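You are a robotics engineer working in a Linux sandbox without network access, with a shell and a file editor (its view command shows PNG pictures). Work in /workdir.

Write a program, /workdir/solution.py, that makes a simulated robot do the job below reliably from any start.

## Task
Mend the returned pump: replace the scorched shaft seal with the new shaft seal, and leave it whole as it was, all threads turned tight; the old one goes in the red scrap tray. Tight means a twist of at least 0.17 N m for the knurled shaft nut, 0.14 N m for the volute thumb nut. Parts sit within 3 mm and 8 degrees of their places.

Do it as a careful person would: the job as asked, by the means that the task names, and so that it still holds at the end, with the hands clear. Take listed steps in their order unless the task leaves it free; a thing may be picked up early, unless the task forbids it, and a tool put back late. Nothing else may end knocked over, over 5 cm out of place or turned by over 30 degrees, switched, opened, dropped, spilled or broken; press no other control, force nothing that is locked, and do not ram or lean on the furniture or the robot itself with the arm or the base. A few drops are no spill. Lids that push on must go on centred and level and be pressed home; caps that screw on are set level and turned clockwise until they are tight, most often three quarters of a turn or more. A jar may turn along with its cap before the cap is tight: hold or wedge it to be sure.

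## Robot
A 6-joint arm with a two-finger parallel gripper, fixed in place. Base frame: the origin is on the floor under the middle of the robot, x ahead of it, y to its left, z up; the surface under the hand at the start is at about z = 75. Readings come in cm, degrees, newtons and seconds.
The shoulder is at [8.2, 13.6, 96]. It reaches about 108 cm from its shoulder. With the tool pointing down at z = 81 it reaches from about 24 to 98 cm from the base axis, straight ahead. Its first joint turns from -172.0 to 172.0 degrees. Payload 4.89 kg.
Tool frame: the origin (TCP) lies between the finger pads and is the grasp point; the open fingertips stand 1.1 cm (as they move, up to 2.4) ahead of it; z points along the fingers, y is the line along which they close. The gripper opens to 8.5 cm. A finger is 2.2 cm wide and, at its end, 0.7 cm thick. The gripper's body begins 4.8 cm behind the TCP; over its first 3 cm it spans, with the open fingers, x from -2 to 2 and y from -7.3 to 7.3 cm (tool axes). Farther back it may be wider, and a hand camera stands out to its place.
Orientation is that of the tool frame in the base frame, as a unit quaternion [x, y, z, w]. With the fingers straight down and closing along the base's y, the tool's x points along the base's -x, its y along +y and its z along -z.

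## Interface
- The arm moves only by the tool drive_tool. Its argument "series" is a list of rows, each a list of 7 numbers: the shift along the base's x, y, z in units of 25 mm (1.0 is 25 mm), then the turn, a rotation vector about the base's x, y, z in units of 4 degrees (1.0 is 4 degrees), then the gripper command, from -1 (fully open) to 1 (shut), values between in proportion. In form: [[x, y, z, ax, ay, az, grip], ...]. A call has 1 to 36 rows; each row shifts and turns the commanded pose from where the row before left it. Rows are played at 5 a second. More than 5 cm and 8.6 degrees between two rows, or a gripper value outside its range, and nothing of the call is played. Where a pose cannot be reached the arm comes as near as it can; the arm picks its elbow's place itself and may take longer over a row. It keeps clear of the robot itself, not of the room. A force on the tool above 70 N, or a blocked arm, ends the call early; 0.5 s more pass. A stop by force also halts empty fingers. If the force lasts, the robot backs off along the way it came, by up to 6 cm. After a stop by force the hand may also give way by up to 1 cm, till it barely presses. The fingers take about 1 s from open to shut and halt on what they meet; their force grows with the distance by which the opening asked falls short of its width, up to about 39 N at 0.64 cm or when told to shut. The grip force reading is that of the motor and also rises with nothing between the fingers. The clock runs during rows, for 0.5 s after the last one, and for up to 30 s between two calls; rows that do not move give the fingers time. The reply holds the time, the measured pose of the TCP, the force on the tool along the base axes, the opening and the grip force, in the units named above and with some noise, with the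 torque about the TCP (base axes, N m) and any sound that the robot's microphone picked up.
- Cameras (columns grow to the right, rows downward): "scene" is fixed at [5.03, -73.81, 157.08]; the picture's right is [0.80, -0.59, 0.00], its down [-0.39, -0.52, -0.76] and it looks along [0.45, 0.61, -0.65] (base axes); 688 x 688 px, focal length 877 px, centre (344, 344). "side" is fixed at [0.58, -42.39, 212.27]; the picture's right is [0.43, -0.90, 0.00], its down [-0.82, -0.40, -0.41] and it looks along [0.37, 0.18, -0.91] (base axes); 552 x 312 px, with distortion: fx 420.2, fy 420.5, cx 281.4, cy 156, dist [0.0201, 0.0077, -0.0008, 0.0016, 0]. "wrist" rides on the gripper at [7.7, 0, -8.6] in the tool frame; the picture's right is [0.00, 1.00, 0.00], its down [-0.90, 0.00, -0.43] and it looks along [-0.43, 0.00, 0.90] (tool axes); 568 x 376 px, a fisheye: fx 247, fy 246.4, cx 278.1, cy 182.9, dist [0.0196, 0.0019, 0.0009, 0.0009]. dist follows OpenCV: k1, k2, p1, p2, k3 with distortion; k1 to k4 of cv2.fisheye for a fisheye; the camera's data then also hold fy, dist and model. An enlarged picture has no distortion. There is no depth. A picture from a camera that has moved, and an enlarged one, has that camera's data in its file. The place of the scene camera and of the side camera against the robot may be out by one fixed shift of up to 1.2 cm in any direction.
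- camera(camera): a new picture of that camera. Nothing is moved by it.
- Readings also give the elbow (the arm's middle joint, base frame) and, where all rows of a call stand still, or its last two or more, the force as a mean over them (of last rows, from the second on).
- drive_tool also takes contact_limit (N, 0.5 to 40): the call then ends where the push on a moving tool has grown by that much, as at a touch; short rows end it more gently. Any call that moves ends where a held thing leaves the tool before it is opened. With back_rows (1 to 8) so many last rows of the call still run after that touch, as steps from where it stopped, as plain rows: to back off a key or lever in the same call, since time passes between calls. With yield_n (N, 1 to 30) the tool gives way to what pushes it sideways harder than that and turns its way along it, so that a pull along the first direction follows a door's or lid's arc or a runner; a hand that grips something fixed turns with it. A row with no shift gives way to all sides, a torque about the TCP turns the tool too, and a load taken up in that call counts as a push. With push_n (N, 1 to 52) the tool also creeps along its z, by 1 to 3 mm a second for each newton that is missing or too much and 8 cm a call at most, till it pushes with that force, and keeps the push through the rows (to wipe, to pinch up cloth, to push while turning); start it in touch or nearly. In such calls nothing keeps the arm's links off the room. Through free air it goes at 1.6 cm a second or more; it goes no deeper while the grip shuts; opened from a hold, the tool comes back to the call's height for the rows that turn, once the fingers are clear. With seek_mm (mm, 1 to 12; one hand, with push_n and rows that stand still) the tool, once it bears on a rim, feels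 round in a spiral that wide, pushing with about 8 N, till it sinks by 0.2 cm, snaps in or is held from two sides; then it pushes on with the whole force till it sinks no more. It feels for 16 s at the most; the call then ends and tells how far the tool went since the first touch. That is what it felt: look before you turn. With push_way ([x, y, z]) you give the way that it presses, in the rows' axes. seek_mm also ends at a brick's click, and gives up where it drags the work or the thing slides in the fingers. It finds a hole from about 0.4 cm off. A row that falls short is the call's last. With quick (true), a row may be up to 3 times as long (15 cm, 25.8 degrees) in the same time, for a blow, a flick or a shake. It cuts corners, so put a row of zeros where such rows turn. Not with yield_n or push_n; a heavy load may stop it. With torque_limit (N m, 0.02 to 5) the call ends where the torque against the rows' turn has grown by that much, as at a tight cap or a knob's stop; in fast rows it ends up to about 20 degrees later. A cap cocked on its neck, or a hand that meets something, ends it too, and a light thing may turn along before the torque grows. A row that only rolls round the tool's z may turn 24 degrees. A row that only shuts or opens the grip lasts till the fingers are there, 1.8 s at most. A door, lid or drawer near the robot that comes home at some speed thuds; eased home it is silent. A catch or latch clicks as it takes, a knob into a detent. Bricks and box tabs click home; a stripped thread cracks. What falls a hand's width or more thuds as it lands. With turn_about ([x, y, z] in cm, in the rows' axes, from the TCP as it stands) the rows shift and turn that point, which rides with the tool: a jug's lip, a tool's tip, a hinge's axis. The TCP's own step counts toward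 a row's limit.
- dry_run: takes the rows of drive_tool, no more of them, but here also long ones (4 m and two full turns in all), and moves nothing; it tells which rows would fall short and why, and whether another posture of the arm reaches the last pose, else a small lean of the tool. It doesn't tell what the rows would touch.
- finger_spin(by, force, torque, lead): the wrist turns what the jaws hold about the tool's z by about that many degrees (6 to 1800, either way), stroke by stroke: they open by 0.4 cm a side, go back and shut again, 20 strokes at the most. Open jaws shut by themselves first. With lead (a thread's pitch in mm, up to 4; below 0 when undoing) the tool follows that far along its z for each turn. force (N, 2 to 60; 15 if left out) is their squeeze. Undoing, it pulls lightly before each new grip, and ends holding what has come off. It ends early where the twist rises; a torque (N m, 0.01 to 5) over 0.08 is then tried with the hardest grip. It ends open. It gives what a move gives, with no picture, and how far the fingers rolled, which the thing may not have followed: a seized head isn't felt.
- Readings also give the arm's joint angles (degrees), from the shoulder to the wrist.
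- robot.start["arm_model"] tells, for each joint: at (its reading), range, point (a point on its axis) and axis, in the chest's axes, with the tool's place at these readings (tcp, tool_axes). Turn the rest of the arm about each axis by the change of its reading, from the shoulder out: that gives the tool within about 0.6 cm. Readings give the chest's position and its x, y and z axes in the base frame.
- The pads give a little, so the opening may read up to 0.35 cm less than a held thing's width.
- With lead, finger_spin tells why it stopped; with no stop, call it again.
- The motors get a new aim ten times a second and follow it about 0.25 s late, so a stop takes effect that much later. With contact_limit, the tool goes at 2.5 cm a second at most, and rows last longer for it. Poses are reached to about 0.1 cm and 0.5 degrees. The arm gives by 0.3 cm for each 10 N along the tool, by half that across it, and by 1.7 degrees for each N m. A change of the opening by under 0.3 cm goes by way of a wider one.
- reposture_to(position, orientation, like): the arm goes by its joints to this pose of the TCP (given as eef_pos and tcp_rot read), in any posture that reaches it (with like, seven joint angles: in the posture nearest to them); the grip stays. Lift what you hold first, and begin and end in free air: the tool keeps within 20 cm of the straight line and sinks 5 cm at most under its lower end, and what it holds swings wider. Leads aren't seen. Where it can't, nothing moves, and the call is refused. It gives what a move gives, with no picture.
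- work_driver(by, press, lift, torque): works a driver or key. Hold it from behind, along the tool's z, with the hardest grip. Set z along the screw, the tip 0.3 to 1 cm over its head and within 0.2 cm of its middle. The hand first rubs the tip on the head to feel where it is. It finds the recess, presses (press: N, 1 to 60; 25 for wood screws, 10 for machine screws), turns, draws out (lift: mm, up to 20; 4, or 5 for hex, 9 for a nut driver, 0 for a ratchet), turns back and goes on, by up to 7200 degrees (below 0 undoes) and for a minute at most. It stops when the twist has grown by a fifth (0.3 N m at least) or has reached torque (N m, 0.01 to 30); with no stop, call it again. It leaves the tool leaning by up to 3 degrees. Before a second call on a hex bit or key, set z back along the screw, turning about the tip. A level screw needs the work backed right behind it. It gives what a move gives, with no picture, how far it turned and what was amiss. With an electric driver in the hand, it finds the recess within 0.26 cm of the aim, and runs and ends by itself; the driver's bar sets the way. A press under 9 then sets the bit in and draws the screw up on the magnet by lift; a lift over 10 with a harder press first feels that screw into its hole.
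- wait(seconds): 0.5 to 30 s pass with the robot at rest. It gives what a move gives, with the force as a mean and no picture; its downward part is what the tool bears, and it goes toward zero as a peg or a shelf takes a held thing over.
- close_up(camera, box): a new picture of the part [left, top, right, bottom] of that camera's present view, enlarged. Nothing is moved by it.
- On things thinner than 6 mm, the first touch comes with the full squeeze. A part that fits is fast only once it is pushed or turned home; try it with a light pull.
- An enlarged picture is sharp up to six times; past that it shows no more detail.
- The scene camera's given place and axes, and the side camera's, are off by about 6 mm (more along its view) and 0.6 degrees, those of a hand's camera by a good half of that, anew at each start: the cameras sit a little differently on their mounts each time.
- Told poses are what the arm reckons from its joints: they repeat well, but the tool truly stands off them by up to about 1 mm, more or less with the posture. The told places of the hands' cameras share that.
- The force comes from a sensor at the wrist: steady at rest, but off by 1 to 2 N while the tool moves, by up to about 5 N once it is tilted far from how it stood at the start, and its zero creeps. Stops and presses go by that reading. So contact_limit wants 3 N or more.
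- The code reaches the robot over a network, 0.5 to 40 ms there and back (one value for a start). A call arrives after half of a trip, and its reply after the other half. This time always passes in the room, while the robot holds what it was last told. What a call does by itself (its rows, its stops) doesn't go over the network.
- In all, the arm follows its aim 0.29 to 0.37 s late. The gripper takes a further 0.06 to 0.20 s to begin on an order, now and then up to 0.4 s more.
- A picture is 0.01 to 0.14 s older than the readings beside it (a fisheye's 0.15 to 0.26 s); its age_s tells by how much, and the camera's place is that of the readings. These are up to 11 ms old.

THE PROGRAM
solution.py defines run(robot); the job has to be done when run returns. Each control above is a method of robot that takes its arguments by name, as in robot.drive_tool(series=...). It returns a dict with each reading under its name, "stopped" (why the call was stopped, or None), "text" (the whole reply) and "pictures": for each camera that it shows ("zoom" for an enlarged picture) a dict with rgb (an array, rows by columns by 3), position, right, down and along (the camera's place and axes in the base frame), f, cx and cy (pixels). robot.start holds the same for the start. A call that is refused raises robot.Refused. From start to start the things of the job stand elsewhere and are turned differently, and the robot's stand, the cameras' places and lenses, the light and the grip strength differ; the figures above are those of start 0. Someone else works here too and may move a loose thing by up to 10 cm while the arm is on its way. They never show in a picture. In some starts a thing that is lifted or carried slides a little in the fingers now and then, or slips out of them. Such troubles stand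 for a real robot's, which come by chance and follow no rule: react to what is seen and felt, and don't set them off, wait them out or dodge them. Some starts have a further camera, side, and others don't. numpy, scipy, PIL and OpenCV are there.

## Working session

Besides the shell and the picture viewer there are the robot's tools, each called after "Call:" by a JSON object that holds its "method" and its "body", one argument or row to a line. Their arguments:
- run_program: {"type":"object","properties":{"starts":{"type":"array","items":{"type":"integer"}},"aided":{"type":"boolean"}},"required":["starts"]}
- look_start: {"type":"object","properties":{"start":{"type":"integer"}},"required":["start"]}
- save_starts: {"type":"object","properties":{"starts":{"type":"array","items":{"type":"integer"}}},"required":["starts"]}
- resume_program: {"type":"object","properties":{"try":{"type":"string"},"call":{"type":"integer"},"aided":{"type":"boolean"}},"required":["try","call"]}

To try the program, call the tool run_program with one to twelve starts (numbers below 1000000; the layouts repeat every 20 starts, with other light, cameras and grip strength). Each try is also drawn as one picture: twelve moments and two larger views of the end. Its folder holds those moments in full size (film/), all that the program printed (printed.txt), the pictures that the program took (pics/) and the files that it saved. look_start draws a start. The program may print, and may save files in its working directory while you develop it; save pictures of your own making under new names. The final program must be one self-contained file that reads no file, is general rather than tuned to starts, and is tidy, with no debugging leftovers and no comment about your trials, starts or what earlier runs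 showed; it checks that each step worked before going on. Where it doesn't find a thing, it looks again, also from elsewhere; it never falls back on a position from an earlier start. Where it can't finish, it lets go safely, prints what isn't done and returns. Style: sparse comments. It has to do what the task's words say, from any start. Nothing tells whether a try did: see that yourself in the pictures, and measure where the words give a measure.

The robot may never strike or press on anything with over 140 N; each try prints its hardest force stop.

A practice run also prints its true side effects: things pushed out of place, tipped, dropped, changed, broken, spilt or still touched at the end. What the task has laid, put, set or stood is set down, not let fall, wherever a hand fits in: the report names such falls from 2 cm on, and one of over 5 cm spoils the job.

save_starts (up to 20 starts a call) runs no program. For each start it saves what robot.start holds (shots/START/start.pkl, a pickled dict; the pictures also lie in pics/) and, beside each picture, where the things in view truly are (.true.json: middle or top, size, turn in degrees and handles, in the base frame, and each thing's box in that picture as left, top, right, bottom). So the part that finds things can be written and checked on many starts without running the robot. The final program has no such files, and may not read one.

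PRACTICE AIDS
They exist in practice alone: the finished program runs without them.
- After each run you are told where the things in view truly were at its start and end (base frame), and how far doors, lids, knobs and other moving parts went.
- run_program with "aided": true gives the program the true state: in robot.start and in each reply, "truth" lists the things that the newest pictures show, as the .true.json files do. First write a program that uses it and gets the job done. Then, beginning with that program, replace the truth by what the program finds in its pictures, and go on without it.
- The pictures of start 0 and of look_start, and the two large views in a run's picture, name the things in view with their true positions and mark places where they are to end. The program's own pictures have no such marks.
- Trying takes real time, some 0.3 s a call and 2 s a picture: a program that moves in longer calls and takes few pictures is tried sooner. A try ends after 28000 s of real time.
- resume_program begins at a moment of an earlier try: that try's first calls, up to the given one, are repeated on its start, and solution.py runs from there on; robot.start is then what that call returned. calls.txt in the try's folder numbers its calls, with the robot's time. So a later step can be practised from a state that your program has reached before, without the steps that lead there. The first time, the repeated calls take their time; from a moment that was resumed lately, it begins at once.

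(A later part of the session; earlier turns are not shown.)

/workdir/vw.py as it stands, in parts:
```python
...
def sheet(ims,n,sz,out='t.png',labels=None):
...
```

```bash
cd /workdir && cat p3.py
```

```text
@dataclass(eq=False)
class Part:
    name: str
    kind: Kind
    post: np.ndarray = None
    pose: Pose = None  # known only while it lies loose
    last_seen: np.ndarray = field(default_factory=lambda: np.zeros(3))

    def middle(self, pose):
        return pose.carry(-self.kind.height / 2 * UP)


def stance(pose):
    """1 for upright, 0 for on its side, -1 for upside down."""
    return round(pose.axes[2, 2])


def coloured_like(plan, kind, pose):
    mask = np.zeros(plan.seen.shape, np.uint8)
    cv2.fillConvexPoly(mask, cv2.convexHull(plan.pixel(pose.carry(body_points(kind))).astype(np.int32)), 1)
    return mask.any() and (golden(plan)[mask > 0].mean() > 0.15) == kind.golden


class Workplace:
    """What is known of the bench, and the looking that keeps it known."""

    def __init__(self, robot):
        self.arm = Arm(robot)
        self.thumb_nuts = [Part("left thumb nut", THUMB_NUT), Part("right thumb nut", THUMB_NUT)]
        self.volute, self.shaft_nut = Part("volute", VOLUTE), Part("shaft nut", SHAFT_NUT)
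        self.impeller = Part("impeller", IMPELLER)
        self.old_seal, self.new_seal = Part("scorched seal", OLD_SEAL), Part("new seal", NEW_SEAL)
        self.parts = [*self.thumb_nuts, self.volute, self.shaft_nut, self.impeller, self.old_seal, self.new_seal]
        self.pump = self.tray = self.leaflet = None  # poses at bench height
        self.held = self.in_hand = None
        self.bare = []

    @property
    def bench(self):
        return self.pump.origin[2]

    @property
    def yaw(self):
        """The working yaw: camera on the side of the outlet."""
        return bearing(self.pump.axes[:, 0]) + 180

    def seat(self, part, rise=0.0):
        return Pose(at_height(part.post, self.bench + part.kind.seat + rise), self.pump.axes)

    def plate(self):
        return block(self.pump, (0, 0, 0.5), (6.9, 7.4, 0.5))

    def in_tray(self, point, margin=0.0):
        return self.tray is not None and block(self.tray, (0, 0, 0), (5.9, 4.4, 20)).distance(point) < -margin

    def floor(self, point):
        if self.plate().distance(at_height(point, self.bench + 0.5)) < 0:
            return self.bench + 1.0
        return self.bench + 0.4 * self.in_tray(point)

    def fixtures(self):
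        blocks = [block(self.pump, (0, 0, 11.1), (0, 0, 11.1), 4.3),
                  block(self.pump, (0, 0, 18.4), (0, STUD, 3.4), 1.2),
                  block(self.pump, (-5, 0, 17.9), (1.6, 1.4, 1.4)),
                  block(self.pump, (4.5, 0, 8), (1.8, 3, 7))]
        if self.leaflet:
            sheet = Pose(self.leaflet.origin, self.leaflet.axes @ turn([0, 28, 0]))
            blocks.append(block(sheet, (1, 0, 15), (1, 21.5, 15)))
        return blocks

    def obstacles(self, target=None):
        blocks = self.fixtures()
        if not (target and self.floor(target.pose.origin) > self.bench + 0.7):
            blocks.append(self.plate())
        for side in (-1, 1) if self.tray else ():
            blocks += [block(self.tray, (6.2 * side, 0, 1.75), (0.35, 5, 1.75)),
                       block(self.tray, (0, 4.7 * side, 1.75), (6.5, 0.35, 1.75))]
        for part in self.parts:
            if part.pose and part is not target:
                blocks += [block(part.pose, (0, offset, (top + foot) / 2), (0, 0, (top - foot) / 2), radius + 0.15)
                           for radius, _, top, foot, offset in part.kind.tubes]
                if part.kind is VOLUTE:
                    blocks.append(block(part.pose, (-5, 0, -4.3), (1.6, 1.4, 1.4)))
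        return blocks

    def carried_points(self, opening=None):
        points = hand_points(opening or self.arm.reply["grip_width"])
        return np.vstack([points, self.in_hand.carry(body_points(self.held.kind))]) if self.held else points

    def clearance(self, poses, points, blocks):
        hand, wrist = [], []
        for position, axes in poses:
            hand.append(position + points @ axes.T)
            middle, side, back = self.arm.wrist(position, axes[:, 2])
            wrist += [middle + a * back + b * side for a, b in ((-3, 0), (3, 0), (10, -3), (10, 5), (10, 13))]
        hand, wrist = np.vstack(hand), np.array(wrist)
        return min(min(b.distance(hand).min(), 2 * (b.distance(wrist).min() - 4)) for b in blocks)

    def travel(self, position, axes):
        """Goes up, across and down, no higher than needed; tells whether it arrived."""
        arm, points, blocks = self.arm, self.carried_points(), self.obstacles()
        hang = max(-(points @ a[2]).min() for a in (arm.axes, axes))
        safe = self.bench + PUMP_TOP + 2 + hang
        lowest = max(arm.position[2], position[2])
        bench = block(self.pump, (0, 0, -5), (200, 200, 5))
        for height in (lowest, lowest + 3.5, lowest + 9, safe):
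            height = max(lowest, min(height, safe))
            start, end = (at_height(arm.position, height), arm.axes), (at_height(position, height), axes)
            way = arm.between(start, end, 12 + int(apart(arm.position, position) / 3))
            if height >= safe or self.clearance(way, points, blocks + [bench]) > 2:
                break
        step = 3 if self.held else 4
        descent = list(arm.between(end, (position, axes), 10))
        if self.clearance(descent, points, blocks) > 1:
            arm.follow([start, end, (position, axes)], step=step, rest=1)
        elif not arm.follow([start, end], step=step):
            arm.feel(position, step=0.5)
            arm.drive(arm.still())
        return np.linalg.norm(arm.position - position) < 0.6

    def go(self, position, axes):
        if not (self.travel(position, axes) or self.travel(position, axes)):
            raise Stuck("the hand can't get where it has to")

    def close_plan(self, kind, point, reach, view=None):
        step = 0.02 if kind.size < 2 else 0.03 if kind.size < 4 else 0.05
        view = view or self.arm.zoom(point, kind.size + reach + 0.5)
        return Plan(view, point, kind.size + reach + 1.5, step)

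    def find_pump(self):
        arm = self.arm
        region = np.array([20.0, 0.0, BENCH + THUMB_NUT.seat - 0.5])
        for view in self.wide_views():
            for guess in spot_pumps(view, region, 90)[:2]:
                above = at_height(guess.origin, BENCH + 40)
                axes = tool(bearing(above - arm.shoulder) + 180)
                if not arm.reaches(above, axes):
                    continue
                arm.follow([(at_height(above, max(arm.position[2], above[2])), axes), (above, axes)], rest=1)
                for pose in spot_pumps(arm.camera(), guess.origin, 25)[:2]:
                    self.pump = upright(at_height(pose.origin, BENCH), bearing(pose.axes[:, 0]))
                    if self.measure_pump():
                        return
        raise Stuck("the pump was not found")

    def wide_views(self):
        arm = self.arm
        for name, picture in arm.robot.start["pictures"].items():
            yield View(picture)
        yield View(arm.robot.camera(camera="scene")["pictures"]["scene"])
        for angle in (0, -35, -70, -105, -70, -35, 0, 35, 70, 105):
            arm.move(at_height(arm.shoulder + 48 * heading(angle), BENCH + 48), tool(angle + 180), rest=1)
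            yield arm.camera()

    def measure_pump(self):
        """Finds the studs and the hand camera's mounting error from several views of the thumb nuts."""
        arm, sightings = self.arm, []
        nuts = [self.pump.carry(np.array([0, side * STUD, THUMB_NUT.seat])) for side in (1, -1)]
        back = 180 if arm.roll_at(self.pump.origin, tool(self.yaw)) > 0 else -180
        stations = [(0, 38, 0), (0, 31, -back / 2), (STUD, 29, 0), (-STUD, 29, 0), (0, 31, back / 2),
                    (0, 31, back * 0.93)]
        for index, (side, height, yaw) in enumerate(stations):
            position, axes = self.pump.carry(np.array([0, side, height])), tool(self.yaw + yaw)
            if not arm.reaches(position, axes):
                continue
            arm.move(position, axes, rest=1)
            for k, nut in enumerate(nuts):
                plan = self.close_plan(THUMB_NUT, nut, 1.5)
                pose = match(plan, THUMB_NUT.tubes[:1], [upright(nut)], 1.5)[0]
                pose = refine(plan, THUMB_NUT.tubes[:1], pose, [0.3, 0.3, 0.3, 0, 0, 0])
                if pose.fit > 0.36 and coloured_like(plan, THUMB_NUT, pose):
                    sightings.append((plan.view.picture, k, plan.view.project(pose.origin)))
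            if len(sightings) < index + 1:
                return False

        arm.correction, nuts = calibrate(sightings, nuts, 2.0)
        self.place_pump(nuts)
        cap = self.pump.origin + (PUMP_TOP + FINGERTIP) * UP
        arm.grip = 1.0
        arm.move(cap + 3 * UP, tool(self.yaw), rest=2)
        arm.move(cap + 1.2 * UP, step=0.3, contact_limit=5)
        if not arm.move(cap - 1.5 * UP, step=0.1, contact_limit=3):
            raise Stuck("the top of the pump was not felt")
        error = arm.position[2] - cap[2]
        arm.move(cap + 4 * UP)
        arm.correction, nuts = calibrate(sightings, [nut + error * UP for nut in nuts], 0.01)
        self.place_pump(nuts)
        return True

    def place_pump(self, nuts):
        self.pump = upright((nuts[0] + nuts[1]) / 2 - THUMB_NUT.seat * UP, bearing(nuts[0] - nuts[1]) - 90)
        for part in self.parts:
            part.post = part.last_seen = self.pump.origin
        self.thumb_nuts[0].post, self.thumb_nuts[1].post = nuts

    def lookouts(self, near):
        places = [self.pump.carry(np.array([back, side, 38.0])) for back, side in
                  ((0, 0), (0, 20), (0, -18), (16, 4), (-8, 8), (16, -14), (12, 24), (0, 42), (0, -38))]
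        for place in sorted(places, key=lambda p: apart(p, near)):
            if self.arm.reaches(place, tool(self.yaw)) and self.travel(place, tool(self.yaw)):
                yield self.arm.camera()

    def survey(self):
        self.arm.open(8.5)
        for view in self.lookouts(self.pump.carry(np.array([0, 5.0, 0]))):
            plan = Plan(view, self.pump.origin, 60, 0.25)
            bare = bare_bench(plan).astype(np.uint8)
            self.bare.append((plan, cv2.distanceTransform(bare, cv2.DIST_L2, 5) * plan.step))
            self.leaflet = self.leaflet or spot_leaflet(view, self.pump.origin, self.pump.axes[:, 0])
            self.tray = self.tray or spot_tray(view, self.pump.origin)
            if self.tray and len(self.bare) >= (2 if self.leaflet else 4):
                return
        raise Stuck("the scrap tray was not found")

    def rest_poses(self, kind, spot):
        floor = at_height(spot, self.floor(spot))
        poses = [upright(floor + kind.height * UP, yaw) for yaw in range(0, 180, 3 if kind is VOLUTE else 180)]
        if kind.size < 2:
            poses.append(Pose(floor, turn([180, 0, 0])))
            for yaw in range(0, 360, 10):
                axes = turn(yaw * UP) @ turn([0, 90, 0])
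                poses.append(Pose(floor + kind.size * UP + kind.height / 2 * axes[:, 2], axes))
        return poses

    def best_pose(self, kind, spot, view, reach):
        plan = self.close_plan(kind, spot, reach, view)
        poses = [refine(plan, kind.tubes, pose, [0.3, 0.3, 0, 0, 0, 3 * (kind is VOLUTE or not stance(pose))])
                 for pose in match(plan, kind.tubes, self.rest_poses(kind, spot), reach)[:3]]
        pose = max(poses, key=lambda p: p.fit)
        pose.fit *= coloured_like(plan, kind, pose)
        if kind is VOLUTE:
            ends = plan.pixel(pose.carry(np.array([[-5.9, 0, -3.5], [5.9, 0, -3.5]])))
            front, rear = (around(golden(plan).astype(np.float32), end, 12) for end in ends)
            if rear > front:
                pose.axes = turn(180 * UP) @ pose.axes
        return pose

    def examine(self, part, spot, reach=1.5):
        """The pose of the part if it lies at the spot."""
        kind = part.kind
        spot = at_height(spot, self.floor(spot) + kind.height * 0.7)
        view = self.arm.zoom(spot, kind.size + reach + 0.5)
        pose = self.best_pose(kind, spot, view, reach)
        others = [other for other in self.parts if other is not part and other.pose]
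        if pose.fit < 0.36 or any(apart(other.pose.origin, pose.origin) < 1 for other in others):
            return None
        for rival in (other.kind for other in others):
            if rival is not kind and rival.golden == kind.golden and max(rival.size, kind.size) < 2:
                if self.best_pose(rival, spot, view, reach).fit > pose.fit:
                    return None
        return pose

    def candidates(self, part, view):
        """Spots in a wide view that look like the part, likeliest first."""
        kind = part.kind
        plan = Plan(view, at_height(part.last_seen, self.bench + kind.height * 0.6), 45, 0.15)
        ray = (plan.points - view.eye) @ self.arm.axes
        usable = plan.seen & (ray[..., 0] > -0.56 * ray[..., 2])
        odd = ~bare_bench(plan)
        for known in self.fixtures() + [self.plate(), block(self.tray, (0, 0, 1.75), (6.7, 5.2, 1.75))]:
            odd &= ~known.shadow(plan)
        if kind.golden:
            odd = 0.4 * odd + 0.6 * golden(plan)
        elif kind is not VOLUTE:
            odd = 0.5 * odd + 0.5 * np.clip((plan.rgb.min(-1) - 90.0) / 70, 0, 1)
        for known in self.fixtures()[4:]:
            usable &= ~known.shadow(plan)
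        cue = (odd * usable).astype(np.float32)
        scale = min(kind.size, 4.5) / plan.step
        score = cv2.GaussianBlur(cue, (0, 0), 0.55 * scale) - cv2.GaussianBlur(cue, (0, 0), 1.3 * scale)
        peaks = (score == cv2.dilate(score, np.ones((int(2 * scale),) * 2, np.uint8))) & (score > 0.1)
        spots = plan.points[peaks]
        order = np.argsort(apart(spots, part.last_seen) / 250 - score[peaks])
        taken = [other.middle(other.pose) for other in self.parts if other.pose and other is not part]
        return [s for s in spots[order] if all(apart(s, t) > 2 for t in taken)]

    def locate(self, part):
        if part.pose:
            part.last_seen = part.middle(part.pose)
            above = at_height(part.last_seen, self.bench + PUMP_TOP + 5)
            part.pose = self.travel(above, tool(self.yaw)) and self.examine(part, part.last_seen) or None
            if part.pose:
                return
        for view in self.lookouts(part.last_seen):
            for spot in self.candidates(part, view)[:4]:
                part.pose = self.examine(part, spot, 1.0 + 0.35 * part.kind.size)
                if part.pose:
                    return
        raise Stuck(f"the {part.name} was not found")

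    def on_post(self, part):
        """The pose of the part if it sits on its stud or on the shaft."""
        kind = part.kind
        self.arm.open(kind.opening)
        for yaw in (0, 40):
            self.go(self.seat(part, 5.5).origin + max(kind.lift - 3.5, 0) * (kind is not VOLUTE) * UP,
                    tool(self.yaw + yaw))
            plan = self.close_plan(kind, self.seat(part).origin, 0.8)
            guesses = [self.seat(part, rise) for rise in np.arange(0, kind.lift - 0.5, 0.4)]
            poses = [refine(plan, kind.tubes, pose, [0.1, 0.1, 0.3, 0, 0, 1.0 * (kind is VOLUTE)])
                     for pose in match(plan, kind.tubes, guesses, 0.14)[:2]]
            pose = max(poses, key=lambda p: p.fit)
            if pose.fit > 0.3 and coloured_like(plan, kind, pose):
                return pose
        return None

    def look_in_hand(self, resting=False):
        """Measures how the part sits between the fingers."""
        arm, kind = self.arm, self.held.kind
        expected = Pose(arm.position + arm.axes @ self.in_hand.origin, arm.axes @ self.in_hand.axes)
        plan = self.close_plan(kind, expected.origin, 0.8)
        yaw = 2.0 * (kind is VOLUTE or not stance(expected))
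        pose = refine(plan, kind.tubes, match(plan, kind.tubes, [expected], 0.8)[0], [0.3, 0.3, 0, 0, 0, yaw])
        if not resting and (apart(pose.origin, expected.origin) > 0.08 or pose.fit < 0.85 * self.in_hand.fit):
            guesses = [expected.moved(np.r_[0, 0, -drop, tilt * arm.axes[:, 1]])
                       for drop in (0, 0.3, 0.6) for tilt in range(-24, 25, 6)]
            poses = [refine(plan, kind.tubes, guess, [0.3, 0.3, 0.3, *(3 * np.abs(arm.axes[:2, 1])), yaw])
                     for guess in match(plan, kind.tubes, guesses, 0.8)[:3]]
            pose = max(poses, key=lambda p: p.fit)
        if pose.fit > 0.25:
            self.in_hand = Pose((pose.origin - arm.position) @ arm.axes, arm.axes.T @ pose.axes, pose.fit)
```

```bash
cd /workdir && cat p4.py
```

```text
def finger_place(point, axes, height):
    """The TCP that has the point on the pads, at a height above their lowest corner."""
    cos, sin = -axes[2, 2], abs(axes[2, 0])
    depth = max((height - 1.1 * sin) / cos, min(height, 0.5))
    shift = (height - depth * cos) / sin - 1.1 if sin > 0.1 else 0.0
    return point - axes @ [shift * np.sign(axes[2, 0]), 0, FINGERTIP - depth]


class Mechanic(Workplace):
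    def grip_point(self, part):
        """The middle of the gripped zone, and how far under it the fingertips may go."""
        kind, pose = part.kind, part.pose
        depth = (FINGERTIP - kind.over) / 2
        point = pose.carry(-depth * UP)
        return point, depth if stance(pose) == 1 else point[2] - self.floor(point) - 0.2

    def room_for(self, part, position, axes, opening):
        hover = position - 4.4 * axes[:, 2]
        if not (self.arm.reaches(position, axes) and self.arm.reaches(hover, axes)):
            return -np.inf
        poses = [(p, axes) for p in (position, (position + hover) / 2, hover, hover + 5 * UP, hover + 11 * UP)]
        return self.clearance(poses, hand_points(opening), self.obstacles(part))

    def choose_grip(self, part, tried):
        kind, pose = part.kind, part.pose
        point, height = self.grip_point(part)
        if stance(pose):
            first = bearing(pose.axes[:, 0]) + 180 if kind is VOLUTE else self.yaw
            ways = [(first + yaw, kind.width) for yaw in sorted(range(-180, 180, 15), key=abs)]
        else:
            ways = [(bearing(pose.axes[:, 2]) + yaw, kind.height if yaw % 180 else kind.width)
                    for yaw in (0, 180, 90, 270)]
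        best = (-0.5, None)
        for tilt, (yaw, width) in itertools.product((0, 15, -15, 30, -30, 45), ways):
            axes = tool(yaw, tilt)
            if any(np.abs(axes - other).max() < 0.3 for other in tried):
                continue
            room = self.room_for(part, finger_place(point, axes, height), axes, width + 1.3)
            best = max(best, (room - abs(tilt) / 100, (axes, width)), key=lambda b: b[0])
            if room > 1.0:
                break
        if best[1] is None:
            raise Stuck(f"the {part.name} lies where the hand can't get at it")
        return best[1]

    def flip_place(self, part, axes):
        """The TCP for a grip at 45 degrees that clears the bench before and after half a roll."""
        kind = part.kind
        point, before = self.grip_point(part)
        after = kind.size + 0.1 if stance(part.pose) else kind.height - (FINGERTIP - kind.over) / 2 + 0.1
        shift, depth = (before - after) / np.sqrt(2), (before + after) / np.sqrt(2) - 1.1
        return point - axes @ [shift, 0, FINGERTIP - depth]

    def flip_grip(self, part):
        """Tool axes from which half a roll turns the part a quarter toward upright, if there is room."""
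        pose = part.pose
        for yaw in range(0, 360, 20) if stance(pose) else [bearing(pose.axes[:, 2]) + 180]:
            axes = tool(yaw, 45)
            position = self.flip_place(part, axes)
            rolled = axes @ turn(180 * UP)
            if min(self.room_for(part, position, a, part.kind.opening) for a in (axes, rolled)) > 1.0:
                sweep = self.arm.between((position + 3.5 * UP, axes), (position + 3.5 * UP, rolled), 6)
                if self.clearance(sweep, hand_points(part.kind.opening), self.obstacles(part)) > 1.0:
                    return axes
        return None

    def close_on(self, part, pose, width):
        arm = self.arm
        arm.drive(arm.still(1.0, 2))
        if not -0.5 < arm.reply["grip_width"] - width < 0.3:
            arm.open(width + 1.3)
            return False
        part.last_seen, part.pose = pose.origin, None
        self.held, arm.held_width = part, arm.reply["grip_width"]
        self.in_hand = Pose((pose.origin - arm.position) @ arm.axes, arm.axes.T @ pose.axes)
        self.look_in_hand(resting=True)
        return True

    def let_go(self):
        part, self.held = self.held, None
        if part:
            part.last_seen = self.arm.position
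            self.arm.open(max(part.kind.opening, self.arm.reply["grip_width"] + 1.2))
        self.arm.move(self.arm.position - 4.4 * self.arm.axes[:, 2], step=2, rest=1)

    def pick(self, part):
        """Takes hold of a loose part; tells whether the grip is one for flipping it."""
        arm, tried = self.arm, []
        for _ in range(8):
            if not (part.pose and np.linalg.norm(arm.position - part.pose.origin) < 10):
                self.locate(part)
            wrong = stance(part.pose) != 1 and part is not self.old_seal
            flip = self.flip_grip(part) if wrong and not tried else None
            axes, width = self.choose_grip(part, tried) if flip is None else (flip, part.kind.width)

            def place():
                point, height = self.grip_point(part)
                return finger_place(point, axes, height) if flip is None else self.flip_place(part, axes)

            arm.open(width + 1.3)
            if not self.travel(place() - 4.4 * axes[:, 2], axes):
                tried.append(axes)
                continue
            before, part.last_seen = part.pose, part.middle(part.pose)
            part.pose = self.examine(part, part.last_seen)
            if not part.pose or apart(part.pose.origin, before.origin) > 0.5 \
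                    or part.pose.axes[:, 2] @ before.axes[:, 2] < 0.98:
                continue
            position = place()
            arm.move(position - 3 * axes[:, 2], axes)
            if not arm.feel(position - 0.7 * axes[:, 2], step=0.5):
                arm.settle(position - 0.7 * axes[:, 2], axes)
                arm.feel(position)
            if np.linalg.norm(arm.position - position) > 0.35:
                tried.append(axes)
            elif self.close_on(part, part.pose, width):
                return flip is not None
            self.let_go()
        raise Stuck(f"the {part.name} could not be picked up")

    def fetch(self, part):
        """Ends with the part upright under an upright hand."""
        for _ in range(10):
            flipping = self.pick(part)
            axes = self.arm.axes
            if flipping:
                self.set_down(self.held_middle(), axes @ turn(180 * UP))
            elif part is self.old_seal or min(-axes[2, 2], -self.in_hand.axes[2, 2]) > 0.99:
                return
            else:
                self.set_down(*self.free_spot())
        raise Stuck(f"the {part.name} could not be stood upright")

    def held_middle(self):
        return self.arm.position + self.arm.axes @ self.held.middle(self.in_hand)

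    def resting_place(self, spot, axes):
        """The TCP at which the held part, or else a fingertip, is down at the spot."""
        part = (self.in_hand.carry(body_points(self.held.kind)) @ axes[2]).min()
        hand = (hand_points(self.held.kind.width) @ axes[2]).min() - 0.1
        return at_height(spot - axes @ self.held.middle(self.in_hand), self.floor(spot) - min(part, hand))

    def level_axes(self, yaw):
        """Tool axes that hold the part upright; for the volute, yaw is the side of its outlet."""
        axes = tool(yaw)
        if self.held.kind is VOLUTE:
            axes = tool(2 * yaw - 180 - bearing(axes @ self.in_hand.axes[:, 0]))
        lean = np.degrees(np.cross(axes @ self.in_hand.axes[:, 2], UP))
        return turn(lean) @ axes if 2.5 < np.linalg.norm(lean) < 35 else axes

    def free_spot(self, avoid=()):
        """A bare spot for the held part, with room to take it again or to flip it, and the tool axes."""
        arm, part = self.arm, self.held
        kind, points, blocks = part.kind, self.carried_points(), self.obstacles()
        now = Pose(arm.position + arm.axes @ self.in_hand.origin, arm.axes @ self.in_hand.axes)
        choices = [self.level_axes(self.yaw)] if stance(now) == 1 and -arm.axes[2, 2] > 0.99 else \
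            [turn(yaw * UP) @ arm.axes for yaw in sorted(range(-180, 180, 30), key=abs)]
        spots = [self.pump.carry(np.array([back, side, 0.0])) for back in range(-12, 9, 2) for side in range(-44, 57, 2)]
        others = [(other.pose.origin, other.kind.size) for other in self.parts if other.pose]
        others += [(spot, 0) for spot in avoid]
        for spot in sorted(spots, key=lambda s: apart(s, self.pump.carry(np.array([0, 8.0, 0])))):
            margin = max(around(margins, plan.pixel(spot), 0) for plan, margins in self.bare)
            if margin < kind.size + 3 or apart(spot, arm.shoulder) < 36 or apart(spot, self.tray.origin) < kind.size + 11 \
                    or any(apart(spot, other) < kind.size + size + 4.5 for other, size in others):
                continue
            for axes in choices:
                position = self.resting_place(spot, axes)
                poses = [(position + rise * UP, axes) for rise in (0, 5, 11)]
                if not arm.reaches(position, axes) or self.clearance(poses, points, blocks) < 2.5:
                    continue
                laid = Part(part.name, kind, pose=Pose(position + axes @ self.in_hand.origin, axes @ self.in_hand.axes))
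                if stance(now) == 1 or part is self.old_seal or self.flip_grip(laid) is not None:
                    return spot, axes
        raise Stuck(f"there is no free spot for the {part.name}")

    def set_down(self, spot, axes):
        """Lowers the held part until it is felt to stand; tells whether it did."""
        arm, part = self.arm, self.held
        if not self.travel(self.resting_place(spot, axes) + 1.5 * UP, axes):
            return False
        if -axes[2, 2] > 0.9:
            self.look_in_hand()
        position = self.resting_place(spot, axes)
        arm.feel(position - 0.8 * UP, limit=4, step=0.25)
        if arm.position[2] > position[2] + 0.7:
            arm.move(position + 4 * UP)
            return False
        spot = self.held_middle()
        part.pose = Pose(arm.position + arm.axes @ self.in_hand.origin, arm.axes @ self.in_hand.axes)
        self.let_go()
        if -axes[2, 2] < 0.9:
            self.travel(at_height(spot, self.bench + 9), tool(bearing(-axes[:, 2] * np.sign(axes[2, 0])) + 180))
        part.last_seen, part.pose = spot, self.examine(part, spot)
        return True

    def park(self):
        blocked = []
        while len(blocked) < 4:
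            spot, axes = self.free_spot(blocked)
            if self.set_down(spot, axes):
                return True
            blocked.append(spot)
        raise Stuck(f"the {self.held.name} could not be set down")

    def reach_for(self, part, rise):
        """Lowers the open jaws around a part on its post."""
        arm, kind = self.arm, part.kind
        position, axes = self.seat(part, rise + kind.over).origin, tool(self.yaw)
        arm.open(kind.opening)
        self.go(position + (2.5 + kind.lift / 3) * UP, axes)
        arm.feel(position + 0.6 * UP, step=0.5)
        arm.settle(position + 0.6 * UP, axes)
        arm.feel(position)

    def regrip(self, part, rise, roll):
        """Opens, turns the wrist to a roll and grips the nut again; gives the twist read while open."""
        arm, position = self.arm, self.seat(part, rise + part.kind.over).origin
        arm.open(part.kind.opening)
        arm.drive(arm.rolling(arm.roll - roll, arm.grip))
        if np.linalg.norm(arm.position - position) > 0.06 or arm.axes[2, 2] > -0.99995:
            arm.move(position, tool(bearing(arm.axes[:, 0])))
        zero = arm.reply["torque"][2]
        arm.drive(arm.still(1.0))
        return zero

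    def unscrew(self, part, rise):
        arm, kind = self.arm, part.kind
        for _ in range(16):
            self.regrip(part, rise, STROKE)
            arm.drive(arm.rolling(2 * STROKE, 1.0))
            rise = min(rise + kind.pitch * STROKE / 180, 6.2 * kind.pitch)
            if rise > 5.4 * kind.pitch:
                if not arm.move(arm.position + 0.6 * UP, step=0.2, contact_limit=5):
                    return
        raise Stuck(f"the {part.name} doesn't come undone")

    def take_off(self, part, pose):
        arm, kind = self.arm, part.kind
        rise = pose.origin[2] - self.seat(part).origin[2]
        rise *= rise > 0.35
        pose = self.seat(part, rise)
        self.reach_for(part, rise)
        if kind.pitch:
            self.unscrew(part, rise)
            pose = upright(arm.position - kind.over * UP)
        if not self.close_on(part, pose, kind.width):
            self.let_go()
            return
        clear = at_height(arm.position, self.seat(part, kind.lift + kind.over + 0.5).origin[2])
        if arm.move(clear, step=0.5, contact_limit=15) and arm.move(clear, step=0.3, contact_limit=20):
            self.let_go()

    def obtain(self, part):
        for _ in range(3):
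            pose = None if part.pose or self.held else self.on_post(part)
            if pose:
                self.take_off(part, pose)
            elif not self.held:
                self.fetch(part)
            if self.held:
                return
        raise Stuck(f"the {part.name} doesn't come off")

    def held_rise(self):
        arm = self.arm
        return (arm.position + arm.axes @ self.in_hand.origin)[2] - self.seat(self.held).origin[2]

    def insert(self, part):
        """Lowers the held part over its post; tells whether it went down."""
        arm, kind = self.arm, part.kind
        allowed = 1.05 if kind.pitch else 0.25

        def pose_at(rise):
            axes = self.level_axes(self.yaw)
            return self.seat(part, rise).origin - axes @ self.in_hand.origin, axes

        self.go(*pose_at(kind.lift + 0.5))
        self.look_in_hand()
        arm.move(*pose_at(kind.lift))
        arm.settle(*pose_at(kind.lift))
        for _ in range(3):
            arm.feel(at_height(arm.position, pose_at(-0.5)[0][2]))
            if self.held_rise() < allowed:
                return True
            arm.drive(arm.still(count=3), push_n=5, seek_mm=3)
            if self.held_rise() < allowed:
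                return True
        arm.move(at_height(arm.position, pose_at(kind.lift + 0.5)[0][2]), step=0.5, contact_limit=15)
        return False

    def run_down(self, part):
        """Screws the held nut on, but stops short of its seat."""
        arm, rise, left = self.arm, self.held_rise(), 5.3 * 360
        while True:
            stroke = min(STROKE - arm.roll, left)
            left -= stroke
            if arm.drive(arm.rolling(-stroke, 1.0), torque_limit=0.12) or left <= 0:
                return
            rise = max(rise - part.kind.pitch * stroke / 360, 0)
            self.regrip(part, rise, -STROKE)

    def tighten(self, part):
        """Turns a nut by up to a third of a turn, reading the twist at rest; tells whether it is tight."""
        arm, enough = self.arm, part.kind.tight + 0.1
        self.reach_for(part, 0)
        zero, twists = self.regrip(part, 0, -60), [0.0]
        while twists[-1] < enough and len(twists) < 40 and arm.roll < 60:
            arm.drive(arm.rolling(-12 if twists[-1] < 0.1 else -4, 1.0) + arm.still(count=2))
            twists.append(arm.reply["torque"][2] - zero)
        arm.open(part.kind.opening)
        self.let_go()
        return twists[-1] >= enough or np.sum(np.array(twists) > 1.15 * part.kind.tight) >= 12

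    def sits(self, part, slack):
        pose = self.on_post(part)
        return pose is not None and pose.origin[2] < self.seat(part, slack).origin[2]

    def try_to_remove(self, part):
        self.obtain(part)
        self.park()
        return part.pose is not None

    def try_to_scrap(self, part):
        arm = self.arm
        self.obtain(part)
        for view in itertools.chain([None], self.lookouts(self.tray.origin)):
            if view is None:
                self.travel(at_height(self.tray.origin, self.bench + PUMP_TOP + 6), tool(self.yaw))
            tray = spot_tray(view or arm.camera(), self.pump.origin)
            if tray:
                self.tray = tray
                break
        else:
            raise Stuck("the scrap tray was not found")
        points, blocks = self.carried_points(), self.obstacles()
        choices = [turn(yaw * UP) @ arm.axes for yaw in sorted(range(-180, 180, 15), key=abs)]
        choices = [(self.resting_place(tray.origin, axes), axes) for axes in choices]
        _, axes = max((c for c in choices if arm.reaches(*c)),
                      key=lambda c: min(self.clearance([c], points, blocks), 1.2))
        self.travel(self.resting_place(tray.origin, axes) + 9 * UP, axes)
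        tray = spot_tray(arm.camera(), self.pump.origin)
        if tray and apart(tray.origin, self.tray.origin) > 2:
            self.tray = tray
            return False
        if not self.set_down(self.tray.origin, axes):
            return False
        self.travel(at_height(self.tray.origin, self.bench + PUMP_TOP + 5), tool(self.yaw))
        self.tray = spot_tray(arm.camera(), self.pump.origin) or self.tray
        self.locate(part)
        return self.in_tray(part.middle(part.pose), 0.5)

    def try_to_fit(self, part):
        self.obtain(part)
        if not self.insert(part):
            return False
        if part.kind.pitch:
            self.run_down(part)
        self.let_go()
        return self.sits(part, 0.45)

    def try_to_tighten(self, *nuts):
        """Works the nuts in turn: one thumb nut tightened alone would cock the volute."""
        tight = any(all([self.tighten(nut) for nut in nuts]) for _ in range(8))
        amiss = [nut for nut in nuts if not self.sits(nut, 0.25)]
        for nut in amiss:
            self.persist(self.try_to_fit, nut)
        return tight and not amiss

    def persist(self, action, *parts):
        for _ in range(5):
            try:
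                if action(*parts):
                    return
            except Dropped:
                self.let_go()
                self.arm.robot.wait(seconds=2)
        raise Stuck(f"the {parts[0].name} didn't end as it should")

    def prepare(self):
        self.find_pump()
        self.survey()
        self.locate(self.new_seal)

    def steps(self):
        def each(wording, action, *parts):
            return [(wording.format(part.name), action, part) for part in parts]

        return [*each("take off the {}", self.try_to_remove, *self.thumb_nuts, self.volute, self.shaft_nut,
                      self.impeller),
                *each("put the {} in the scrap tray", self.try_to_scrap, self.old_seal),
                *each("fit the {}", self.try_to_fit, self.new_seal, self.impeller, self.shaft_nut),
                *each("tighten the {}", self.try_to_tighten, self.shaft_nut),
                *each("fit the {}", self.try_to_fit, self.volute, *self.thumb_nuts),
                ("tighten the thumb nuts", self.try_to_tighten, *self.thumb_nuts)]

    def withdraw(self):
        arm = self.arm
        if self.held:
            try:
                self.park()
            except (Stuck, Dropped):
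                pass
            self.let_go()
        arm.open(max(arm.reply["grip_width"], 4.5))
        arm.move(at_height(arm.position, max(arm.position[2], BENCH + 36)))


def run(robot):
    mechanic = Mechanic(robot)
    steps = mechanic.steps()
    try:
        mechanic.prepare()
        while steps:
            mechanic.persist(*steps[0][1:])
            steps.pop(0)
        print("Done: the pump has its new seal and all three nuts are tight.")
    except (Stuck, robot.Refused) as reason:
        print(f"Stopped: {reason}. Not done: {'; '.join(step[0] for step in steps)}.")
    mechanic.withdraw()
```

```bash
cd /workdir && cat mk.sh && ls dev && cat dev/tail.py && cat dev/lib.py && cat lg.sh mv.sh vw.py
```

```text
#!/bin/bash
cd /workdir; cat p0.py p1.py p2.py p3.py p4.py > clean.py; cat clean.py "$@" > solution.py; python3 -m py_compile solution.py && wc -l solution.py
common.py
corr.pkl
lib.py
meas.py
t1.py
t2.py
t3.py
t4.py
t5.py
t6.py
t7.py
tail.py


# ---- dev harness ----
import pickle, traceback, os
_log = open('log.txt', 'w')
def L(*a):
    print(*a, file=_log, flush=True)
np.set_printoptions(precision=2, suppress=True, linewidth=200)
def _f(x):
    if isinstance(x, Pose): return f'P({x.origin} z={x.axes[:,2]} yaw={bearing(x.axes[:,0]):.1f} fit={x.fit:.2f})'
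    if isinstance(x, Part): return x.name
    if isinstance(x, Kind): return f'K{x.width}'
    if isinstance(x, (list, tuple)): return '[' + ' '.join(_f(y) for y in x[:4]) + ']'
    if isinstance(x, np.ndarray) and x.shape == (3, 3): return f'R({bearing(x[:,0]):.0f},{np.degrees(np.arcsin(x[2,0])):.0f})'
    if isinstance(x, View): return 'view'
    return str(x)[:60]
_depth = [0]
def _trace(cls, name, after=None):
    fn = getattr(cls, name)
    def w(self, *a, **k):
        _depth[0] += 1
        try:
            r = fn(self, *a, **k)
        except Exception as e:
            L('  ' * _depth[0] + f'{name} {_f(a)} RAISED {type(e).__name__} {e}'); raise
        finally:
            _depth[0] -= 1
        arm = getattr(self, 'arm', self)
        L('  ' * _depth[0] + f'[{arm.reply["time_s"]:.0f} c{Spy.calls} p{Spy.pics}] {name} {_f(a)} -> {_f(r)} {after(self) if after else ""}')
        return r
    setattr(cls, name, w)
for n in 'find_pump on_post examine locate choose_grip close_on pick fetch free_spot set_down unscrew take_off run_down try_to_tighten try_to_remove try_to_scrap try_to_fit best_pose'.split():
    _trace(Mechanic, n)
_trace(Mechanic, 'look_in_hand', lambda s: _f(s.in_hand) + Spy.truth_in_hand(s))
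_trace(Mechanic, 'tighten', lambda s: 'Tz ' + ' '.join(f'{t*100:.0f}' for t in Spy.take()))
_trace(Mechanic, 'insert', lambda s: f'rise {s.held_rise():.2f}')
_trace(Mechanic, 'measure_pump', lambda s: f'{s.arm.correction} {_f(s.pump)}')
_trace(Mechanic, 'survey', lambda s: f'{_f(s.tray)} {_f(s.leaflet)}')
class Spy:
    calls = 0; pics = 0; truth = []; hook = None
    def __init__(s, r):
        s.r = r; s.start = r.start; s.Refused = r.Refused
    @staticmethod
    def truth_in_hand(m):
        c = [t for t in Spy.truth if 'centre' in t and 'tray' not in t['name']]
        if not c: return ''
        t = min(c, key=lambda t: np.linalg.norm(t['centre'] - m.held_middle()))
        return f' TRUE d={(t["centre"] - m.held_middle()) @ m.arm.axes} tilt={t["tilt"]}'
    twists = []
    @staticmethod
    def take():
        t, Spy.twists = Spy.twists, []
        return t
    def __getattr__(s, n):
        fn = getattr(s.r, n)
        def w(**k):
            if Spy.hook: Spy.hook(s, n, k)
            r = fn(**k); Spy.calls += 1
            if n in ('camera', 'close_up'):
                Spy.pics += 1; Spy.truth = r.get('truth', [])
            extra = [l[:110] for l in r['text'].split('\n') if not l.startswith(('time_s', 'eef_pos', 'tcp_rot', 'wrist_force', 'torque:', 'grip_', 'joint', 'elbow', 'chest', 'mean f', 'stops so'))]
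            if n == 'drive_tool':
                if len(k['series']) == 3 and k['series'][0][5] and not k['series'][1][5]: Spy.twists.append(r['torque'][2])
                o = {a: b for a, b in k.items() if a != 'series'}
                print(f"c{Spy.calls} t={r['time_s']} n={len(k['series'])} {o} p={r['eef_pos']} q7={r['joint angles'][6]} F={r['wrist_force']} Tz={r['torque'][2]} w={r['grip_width']} {extra}", file=_moves, flush=True)
                if any('heard' in e or 'left the' in e or 'short' in e or 'block' in e for e in extra): L('   !!', Spy.calls, r['time_s'], r['eef_pos'], extra)
            return r
        return w
_moves = open('moves.txt', 'w')
_run = run
def run(robot):
    try:
        _run(Spy(robot))
        for t in Spy.truth:
            if 'volute' in t['name'] or 'nut' in t['name']: L('END', t['name'], t['tilt'], t['foot_top_z'])
    except Exception:
        L(traceback.format_exc()); print(traceback.format_exc()[-600:])
import sys,glob,json,re,cv2,numpy as np
sys.path.insert(0,'/workdir')
from clean import *
from vw import sheet
np.set_printoptions(precision=2, suppress=True, linewidth=200)
def corr(run):
    l=[l for l in open(f'/workdir/runs/{run}/log.txt') if 'measure_pump' in l][-1]
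    return np.array([float(x) for x in re.search(r'True \[(.*?)\]',l)[1].split()])
_c={}
def tcp_at(run,p):
    if run not in _c:
        mv={}
        for l in open(f'/workdir/runs/{run}/moves.txt'):
            m=re.match(r'c(\d+) .*? p=(\[.*?\])',l); mv[int(m[1])]=np.array(eval(m[2]))
        calls=[int(l.split()[0]) for l in open(f'/workdir/runs/{run}/calls.txt') if 'camera' in l or 'close_up' in l]
        _c[run]=(mv,calls)
    mv,calls=_c[run]
    return mv[max(c for c in mv if c<calls[p-1])]
def view(run,p):
    fs=sorted(f for f in glob.glob(f'/workdir/runs/{run}/pics/*.png') if '/000_' not in f)
    d=json.load(open(fs[p-1][:-3]+'json')); d={k:(np.array(v) if isinstance(v,list) else v) for k,v in d.items()}
    d['rgb']=cv2.imread(fs[p-1])[:,:,::-1]
    d0=json.load(open(f'/workdir/runs/{run}/pics/000_wrist.json'))
    s=open(f'/workdir/runs/{run}/log.txt').readline()
    told=np.array([d[k] for k in('right','down','along')]).T
    if s.startswith('LEVER'): lever=np.array(eval(s[6:]))
    else:
        import pickle; st=pickle.load(open(f'/workdir/shots/{int(run.split("start")[1])%20}/start.pkl','rb'))
        lever=np.array([0,-3.225,-11.084])
        if run.endswith('start3') and not run.startswith('013'): lever=(np.array(d0['position'])-st['eef_pos'])@np.array([d0[k] for k in('right','down','along')]).T
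    d['position']=tcp_at(run,p)+told@lever
    return View(d,corr(run))
def overlay(plan,tubes,poses,scale=1):
    im=cv2.resize(plan.rgb,None,fx=scale,fy=scale).copy()
    for pose,col in zip(poses,[(255,0,0),(0,255,0),(255,0,255)]):
        px,_=drawn(plan,pose,*outline(tubes,pose,plan.view.eye))
        for u,v in px*scale: cv2.circle(im,(int(round(u)),int(round(v))),1,col,-1)
    return im
#!/bin/bash
# condensed log of a run
grep -v "best_pose\| examine \| locate \|choose_grip\|close_on\| pick \| fetch \|free_spot\| take_off \| unscrew \|set_down\|look_in_hand\|try_to.*True\|run_down" $1/log.txt | sed 's/z=\[ *-\?0\. *-\?0\. *1\. *\]//; s/  */ /g' | cut -c1-${2:-170}
#!/bin/bash
awk -F'[c ]' -v a=$2 -v b=$3 '$2>=a && $2<=b' $1/moves.txt | cut -c1-170 | sed 's/the commanded pose is now.*//; s/\[\]$//; s/: the torque.*//; s/t=[0-9.]* //; s/{} //'
import sys,cv2,numpy as np,pickle
def sheet(ims,n,sz,out='t.png',labels=None):
    o=[]
    for i,im in enumerate(ims):
        h,w=im.shape[:2]; k=sz/max(h,w); im=cv2.resize(np.ascontiguousarray(im),(int(w*k),int(h*k)),interpolation=cv2.INTER_AREA if k<1 else cv2.INTER_CUBIC)
        if im.ndim==2: im=np.dstack([im]*3)
        if labels: cv2.putText(im,labels[i],(3,12),0,0.4,(255,255,0),1)
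        o.append(im)
    H=max(i.shape[0] for i in o)
    o=[np.pad(i,((0,H-i.shape[0]),(0,sz-i.shape[1]),(0,0))) for i in o]
    while len(o)%n: o.append(np.zeros_like(o[0]))
    cv2.imwrite(out,np.vstack([np.hstack(o[i:i+n]) for i in range(0,len(o),n)])[:,:,::-1])
if __name__=='__main__':
    fs=sys.argv[3:]
    sheet([pickle.load(open(f,'rb'))['pic']['rgb'] for f in fs],int(sys.argv[1]),int(sys.argv[2]),labels=[f.replace('runs/','').replace('start','')[:-4] for f in fs])
```

```bash
cd /workdir && ls runs && ./lg.sh runs/018_start26 150 | head -80
```

```text
002_start0
003_start0
004_start0
005_start0
006_start0
007_start0
008_start0
009_start0
010_start0
010_start1
010_start2
010_start4
011_start107
011_start129
011_start150
011_start171
011_start195
011_start20
011_start216
011_start239
011_start262
011_start42
011_start64
011_start86
012_start3
012_start5
013_start3
014_start3
015_start3
016_start3
017_start26
017_start3
018_start26grep: runs/018_start26/log.txt: No such file or directory
```

```bash
cd /workdir && ls runs/017_start3 runs/017_start3/film && python3 - <<'E'
import cv2,glob,numpy as np
from vw import sheet
im=cv2.imread('start0/pics/000_scene.png')[:,:,::-1]
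fs=sorted(glob.glob('runs/017_start3/film/*'))
print(cv2.imread(fs[0]).shape, im.shape)
sheet([im]+[cv2.imread(f)[:,:,::-1] for f in fs[:5]],3,520)
E
cat runs/018_start26/printed.txt | head -30
```

```text
runs/017_start3:
calls.txt
film
film.png
log.txt
moves.txt
pics
printed.txt
solution.py

runs/017_start3/film:
00_0s.png
01_38s.png
02_75s.png
03_100s.png
04_142s.png
05_204s.png
06_289s.png
07_399s.png
08_566s.png
09_665s.png
10_777s.png
11_881s.png
(400, 640, 3) (688, 688, 3)
{'stopped': None, 'text': "would fall short: row 1 (row 1: the arm would meet the robot's body; short by 1.2 cm and 0.0 degrees; another posture of the arm reaches the last pose)", 'would fall short': "row 1 (row 1: the arm would meet the robot's body; short by 1.2 cm and 0.0 degrees; another posture of the arm reaches the last pose)", 'truth': [{'name': 'new shaft seal', 'centre': [33.6, -40.0, 75.9], 'size': [2.6, 2.6, 1.8], 'yaw': -139.0, 'tilt': 0, 'foot_top_z': [75.0, 76.8]}, {'name': 'pump volute', 'centre': [19.7, -52.2, 94.1], 'size': [12.8, 9.3, 6.2], 'yaw': -135.0, 'tilt': 0, 'foot_top_z': [91.0, 97.2]}, {'name': 'volute thumb nut', 'centre': [24.3, -49.2, 95.8], 'size': [2.2, 2.2, 1.7], 'yaw': -135.0, 'tilt': 0, 'foot_top_z': [95.0, 96.7]}, {'name': 'volute thumb nut', 'centre': [16.7, -56.9, 95.8], 'size': [2.2, 2.2, 1.7], 'yaw': -135.0, 'tilt': 0, 'foot_top_z': [95.0, 96.7]}, {'name': 'red scrap tray', 'top': [11.3, -73.5, 75.4], 'size': [11.8, 8.8], 'yaw': -135.0}], 'pictures': {}}
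{'stopped': None, 'text': 'every row is in reach', 'every row is in reach': '', 'truth': [{'name': 'new shaft seal', 'centre': [33.6, -40.0, 75.9], 'size': [2.6, 2.6, 1.8], 'yaw': -139.0, 'tilt': 0, 'foot_top_z': [75.0, 76.8]}, {'name': 'pump volute', 'centre': [19.7, -52.2, 94.1], 'size': [12.8, 9.3, 6.2], 'yaw': -135.0, 'tilt': 0, 'foot_top_z': [91.0, 97.2]}, {'name': 'volute thumb nut', 'centre': [24.3, -49.2, 95.8], 'size': [2.2, 2.2, 1.7], 'yaw': -135.0, 'tilt': 0, 'foot_top_z': [95.0, 96.7]}, {'name': 'volute thumb nut', 'centre': [16.7, -56.9, 95.8], 'size': [2.2, 2.2, 1.7], 'yaw': -135.0, 'tilt': 0, 'foot_top_z': [95.0, 96.7]}, {'name': 'red scrap tray', 'top': [11.3, -73.5, 75.4], 'size': [11.8, 8.8], 'yaw': -135.0}], 'pictures': {}}
z 79
  30 .............
  25 B............
  20 BB...........
  15 BBB..........
  10 BBBB.........
   5 BBBBBB.......
   0 BBBBBBBBB....
  -5 BBBBBBBBBBB..
 -10 BBBBBBBBBBBBB
 -15 BBBBBBBBBBBBB
z 90
  30 .............
  25 .............
  20 B............
  15 B............
  10 BBBB.........
   5 BBBBBB.......
   0 BBBBBBB......
  -5 BBBBBBBBBBBB.
 -10 BBBBBBBBBBBBB
 -15 BBBBBBBBBBBBB
z 102
  30 .............
  25 .............
  20 .............
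  15 B............
  10 BBBB.........
```

View /workdir/t.png

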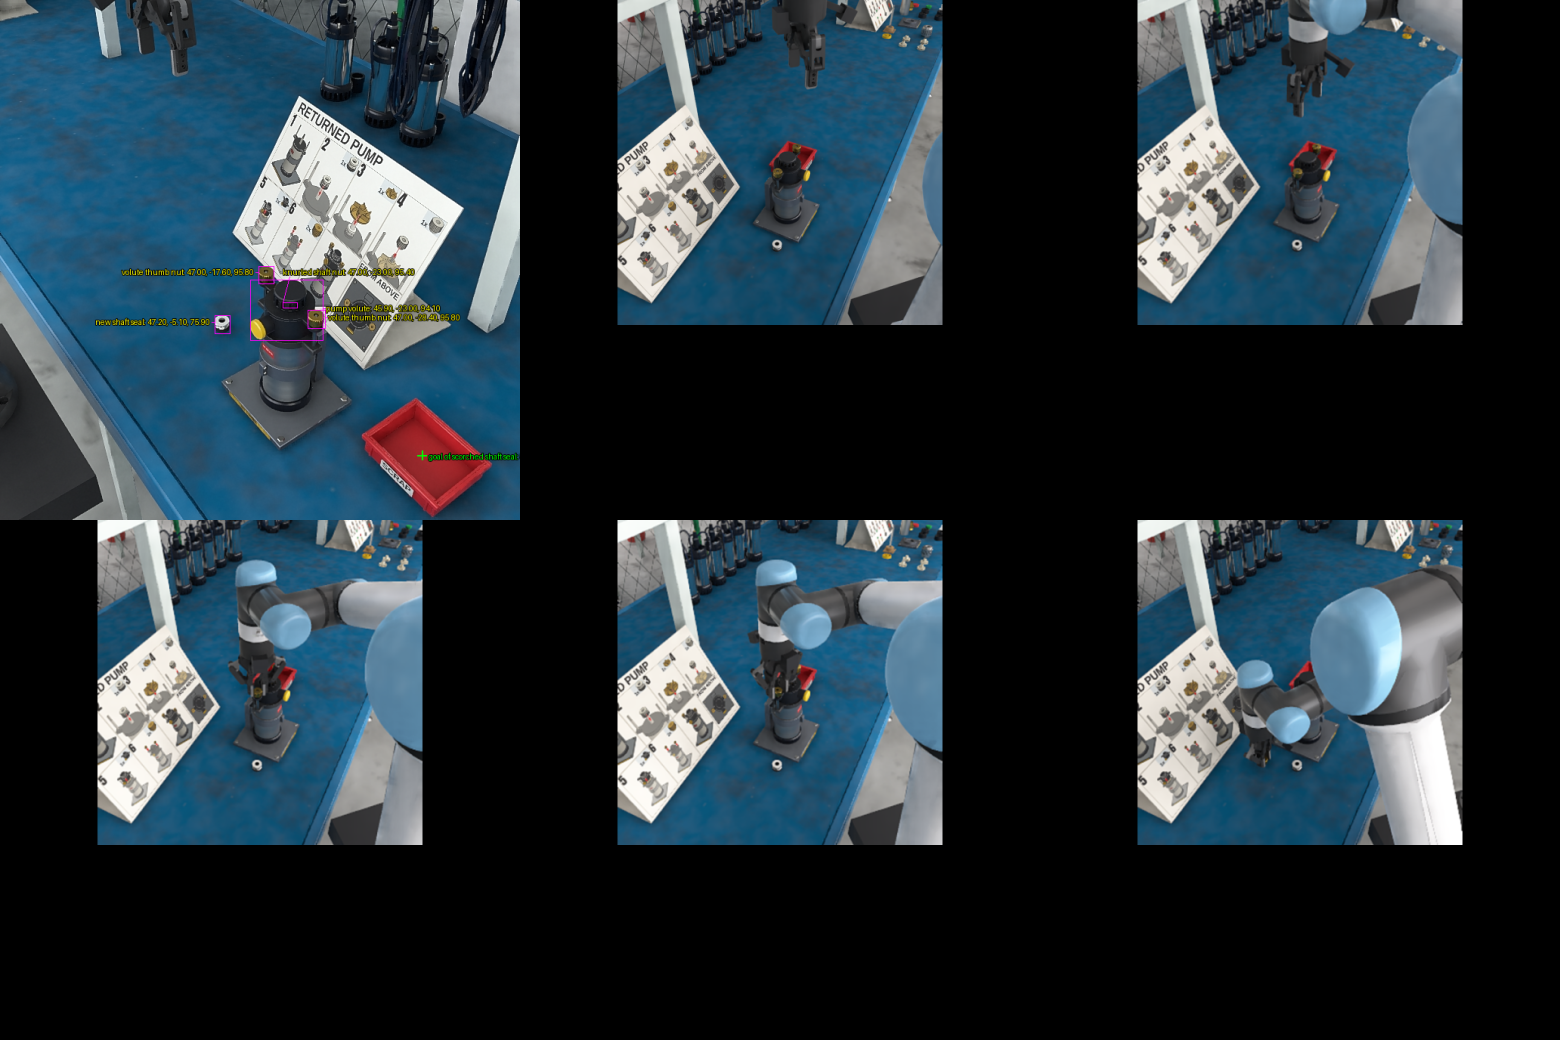

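```bash
cd /workdir && python3 - <<'E'
import cv2,glob,numpy as np
from vw import sheet
fs=sorted(glob.glob('runs/017_start3/film/*'))
ims=[cv2.imread(f)[:,:,::-1] for f in fs]
sheet([ims[1][0:160,240:400],ims[0][0:160,270:430],ims[3][100:260,230:390]],3,480)
E
```

```text
(no output)
```

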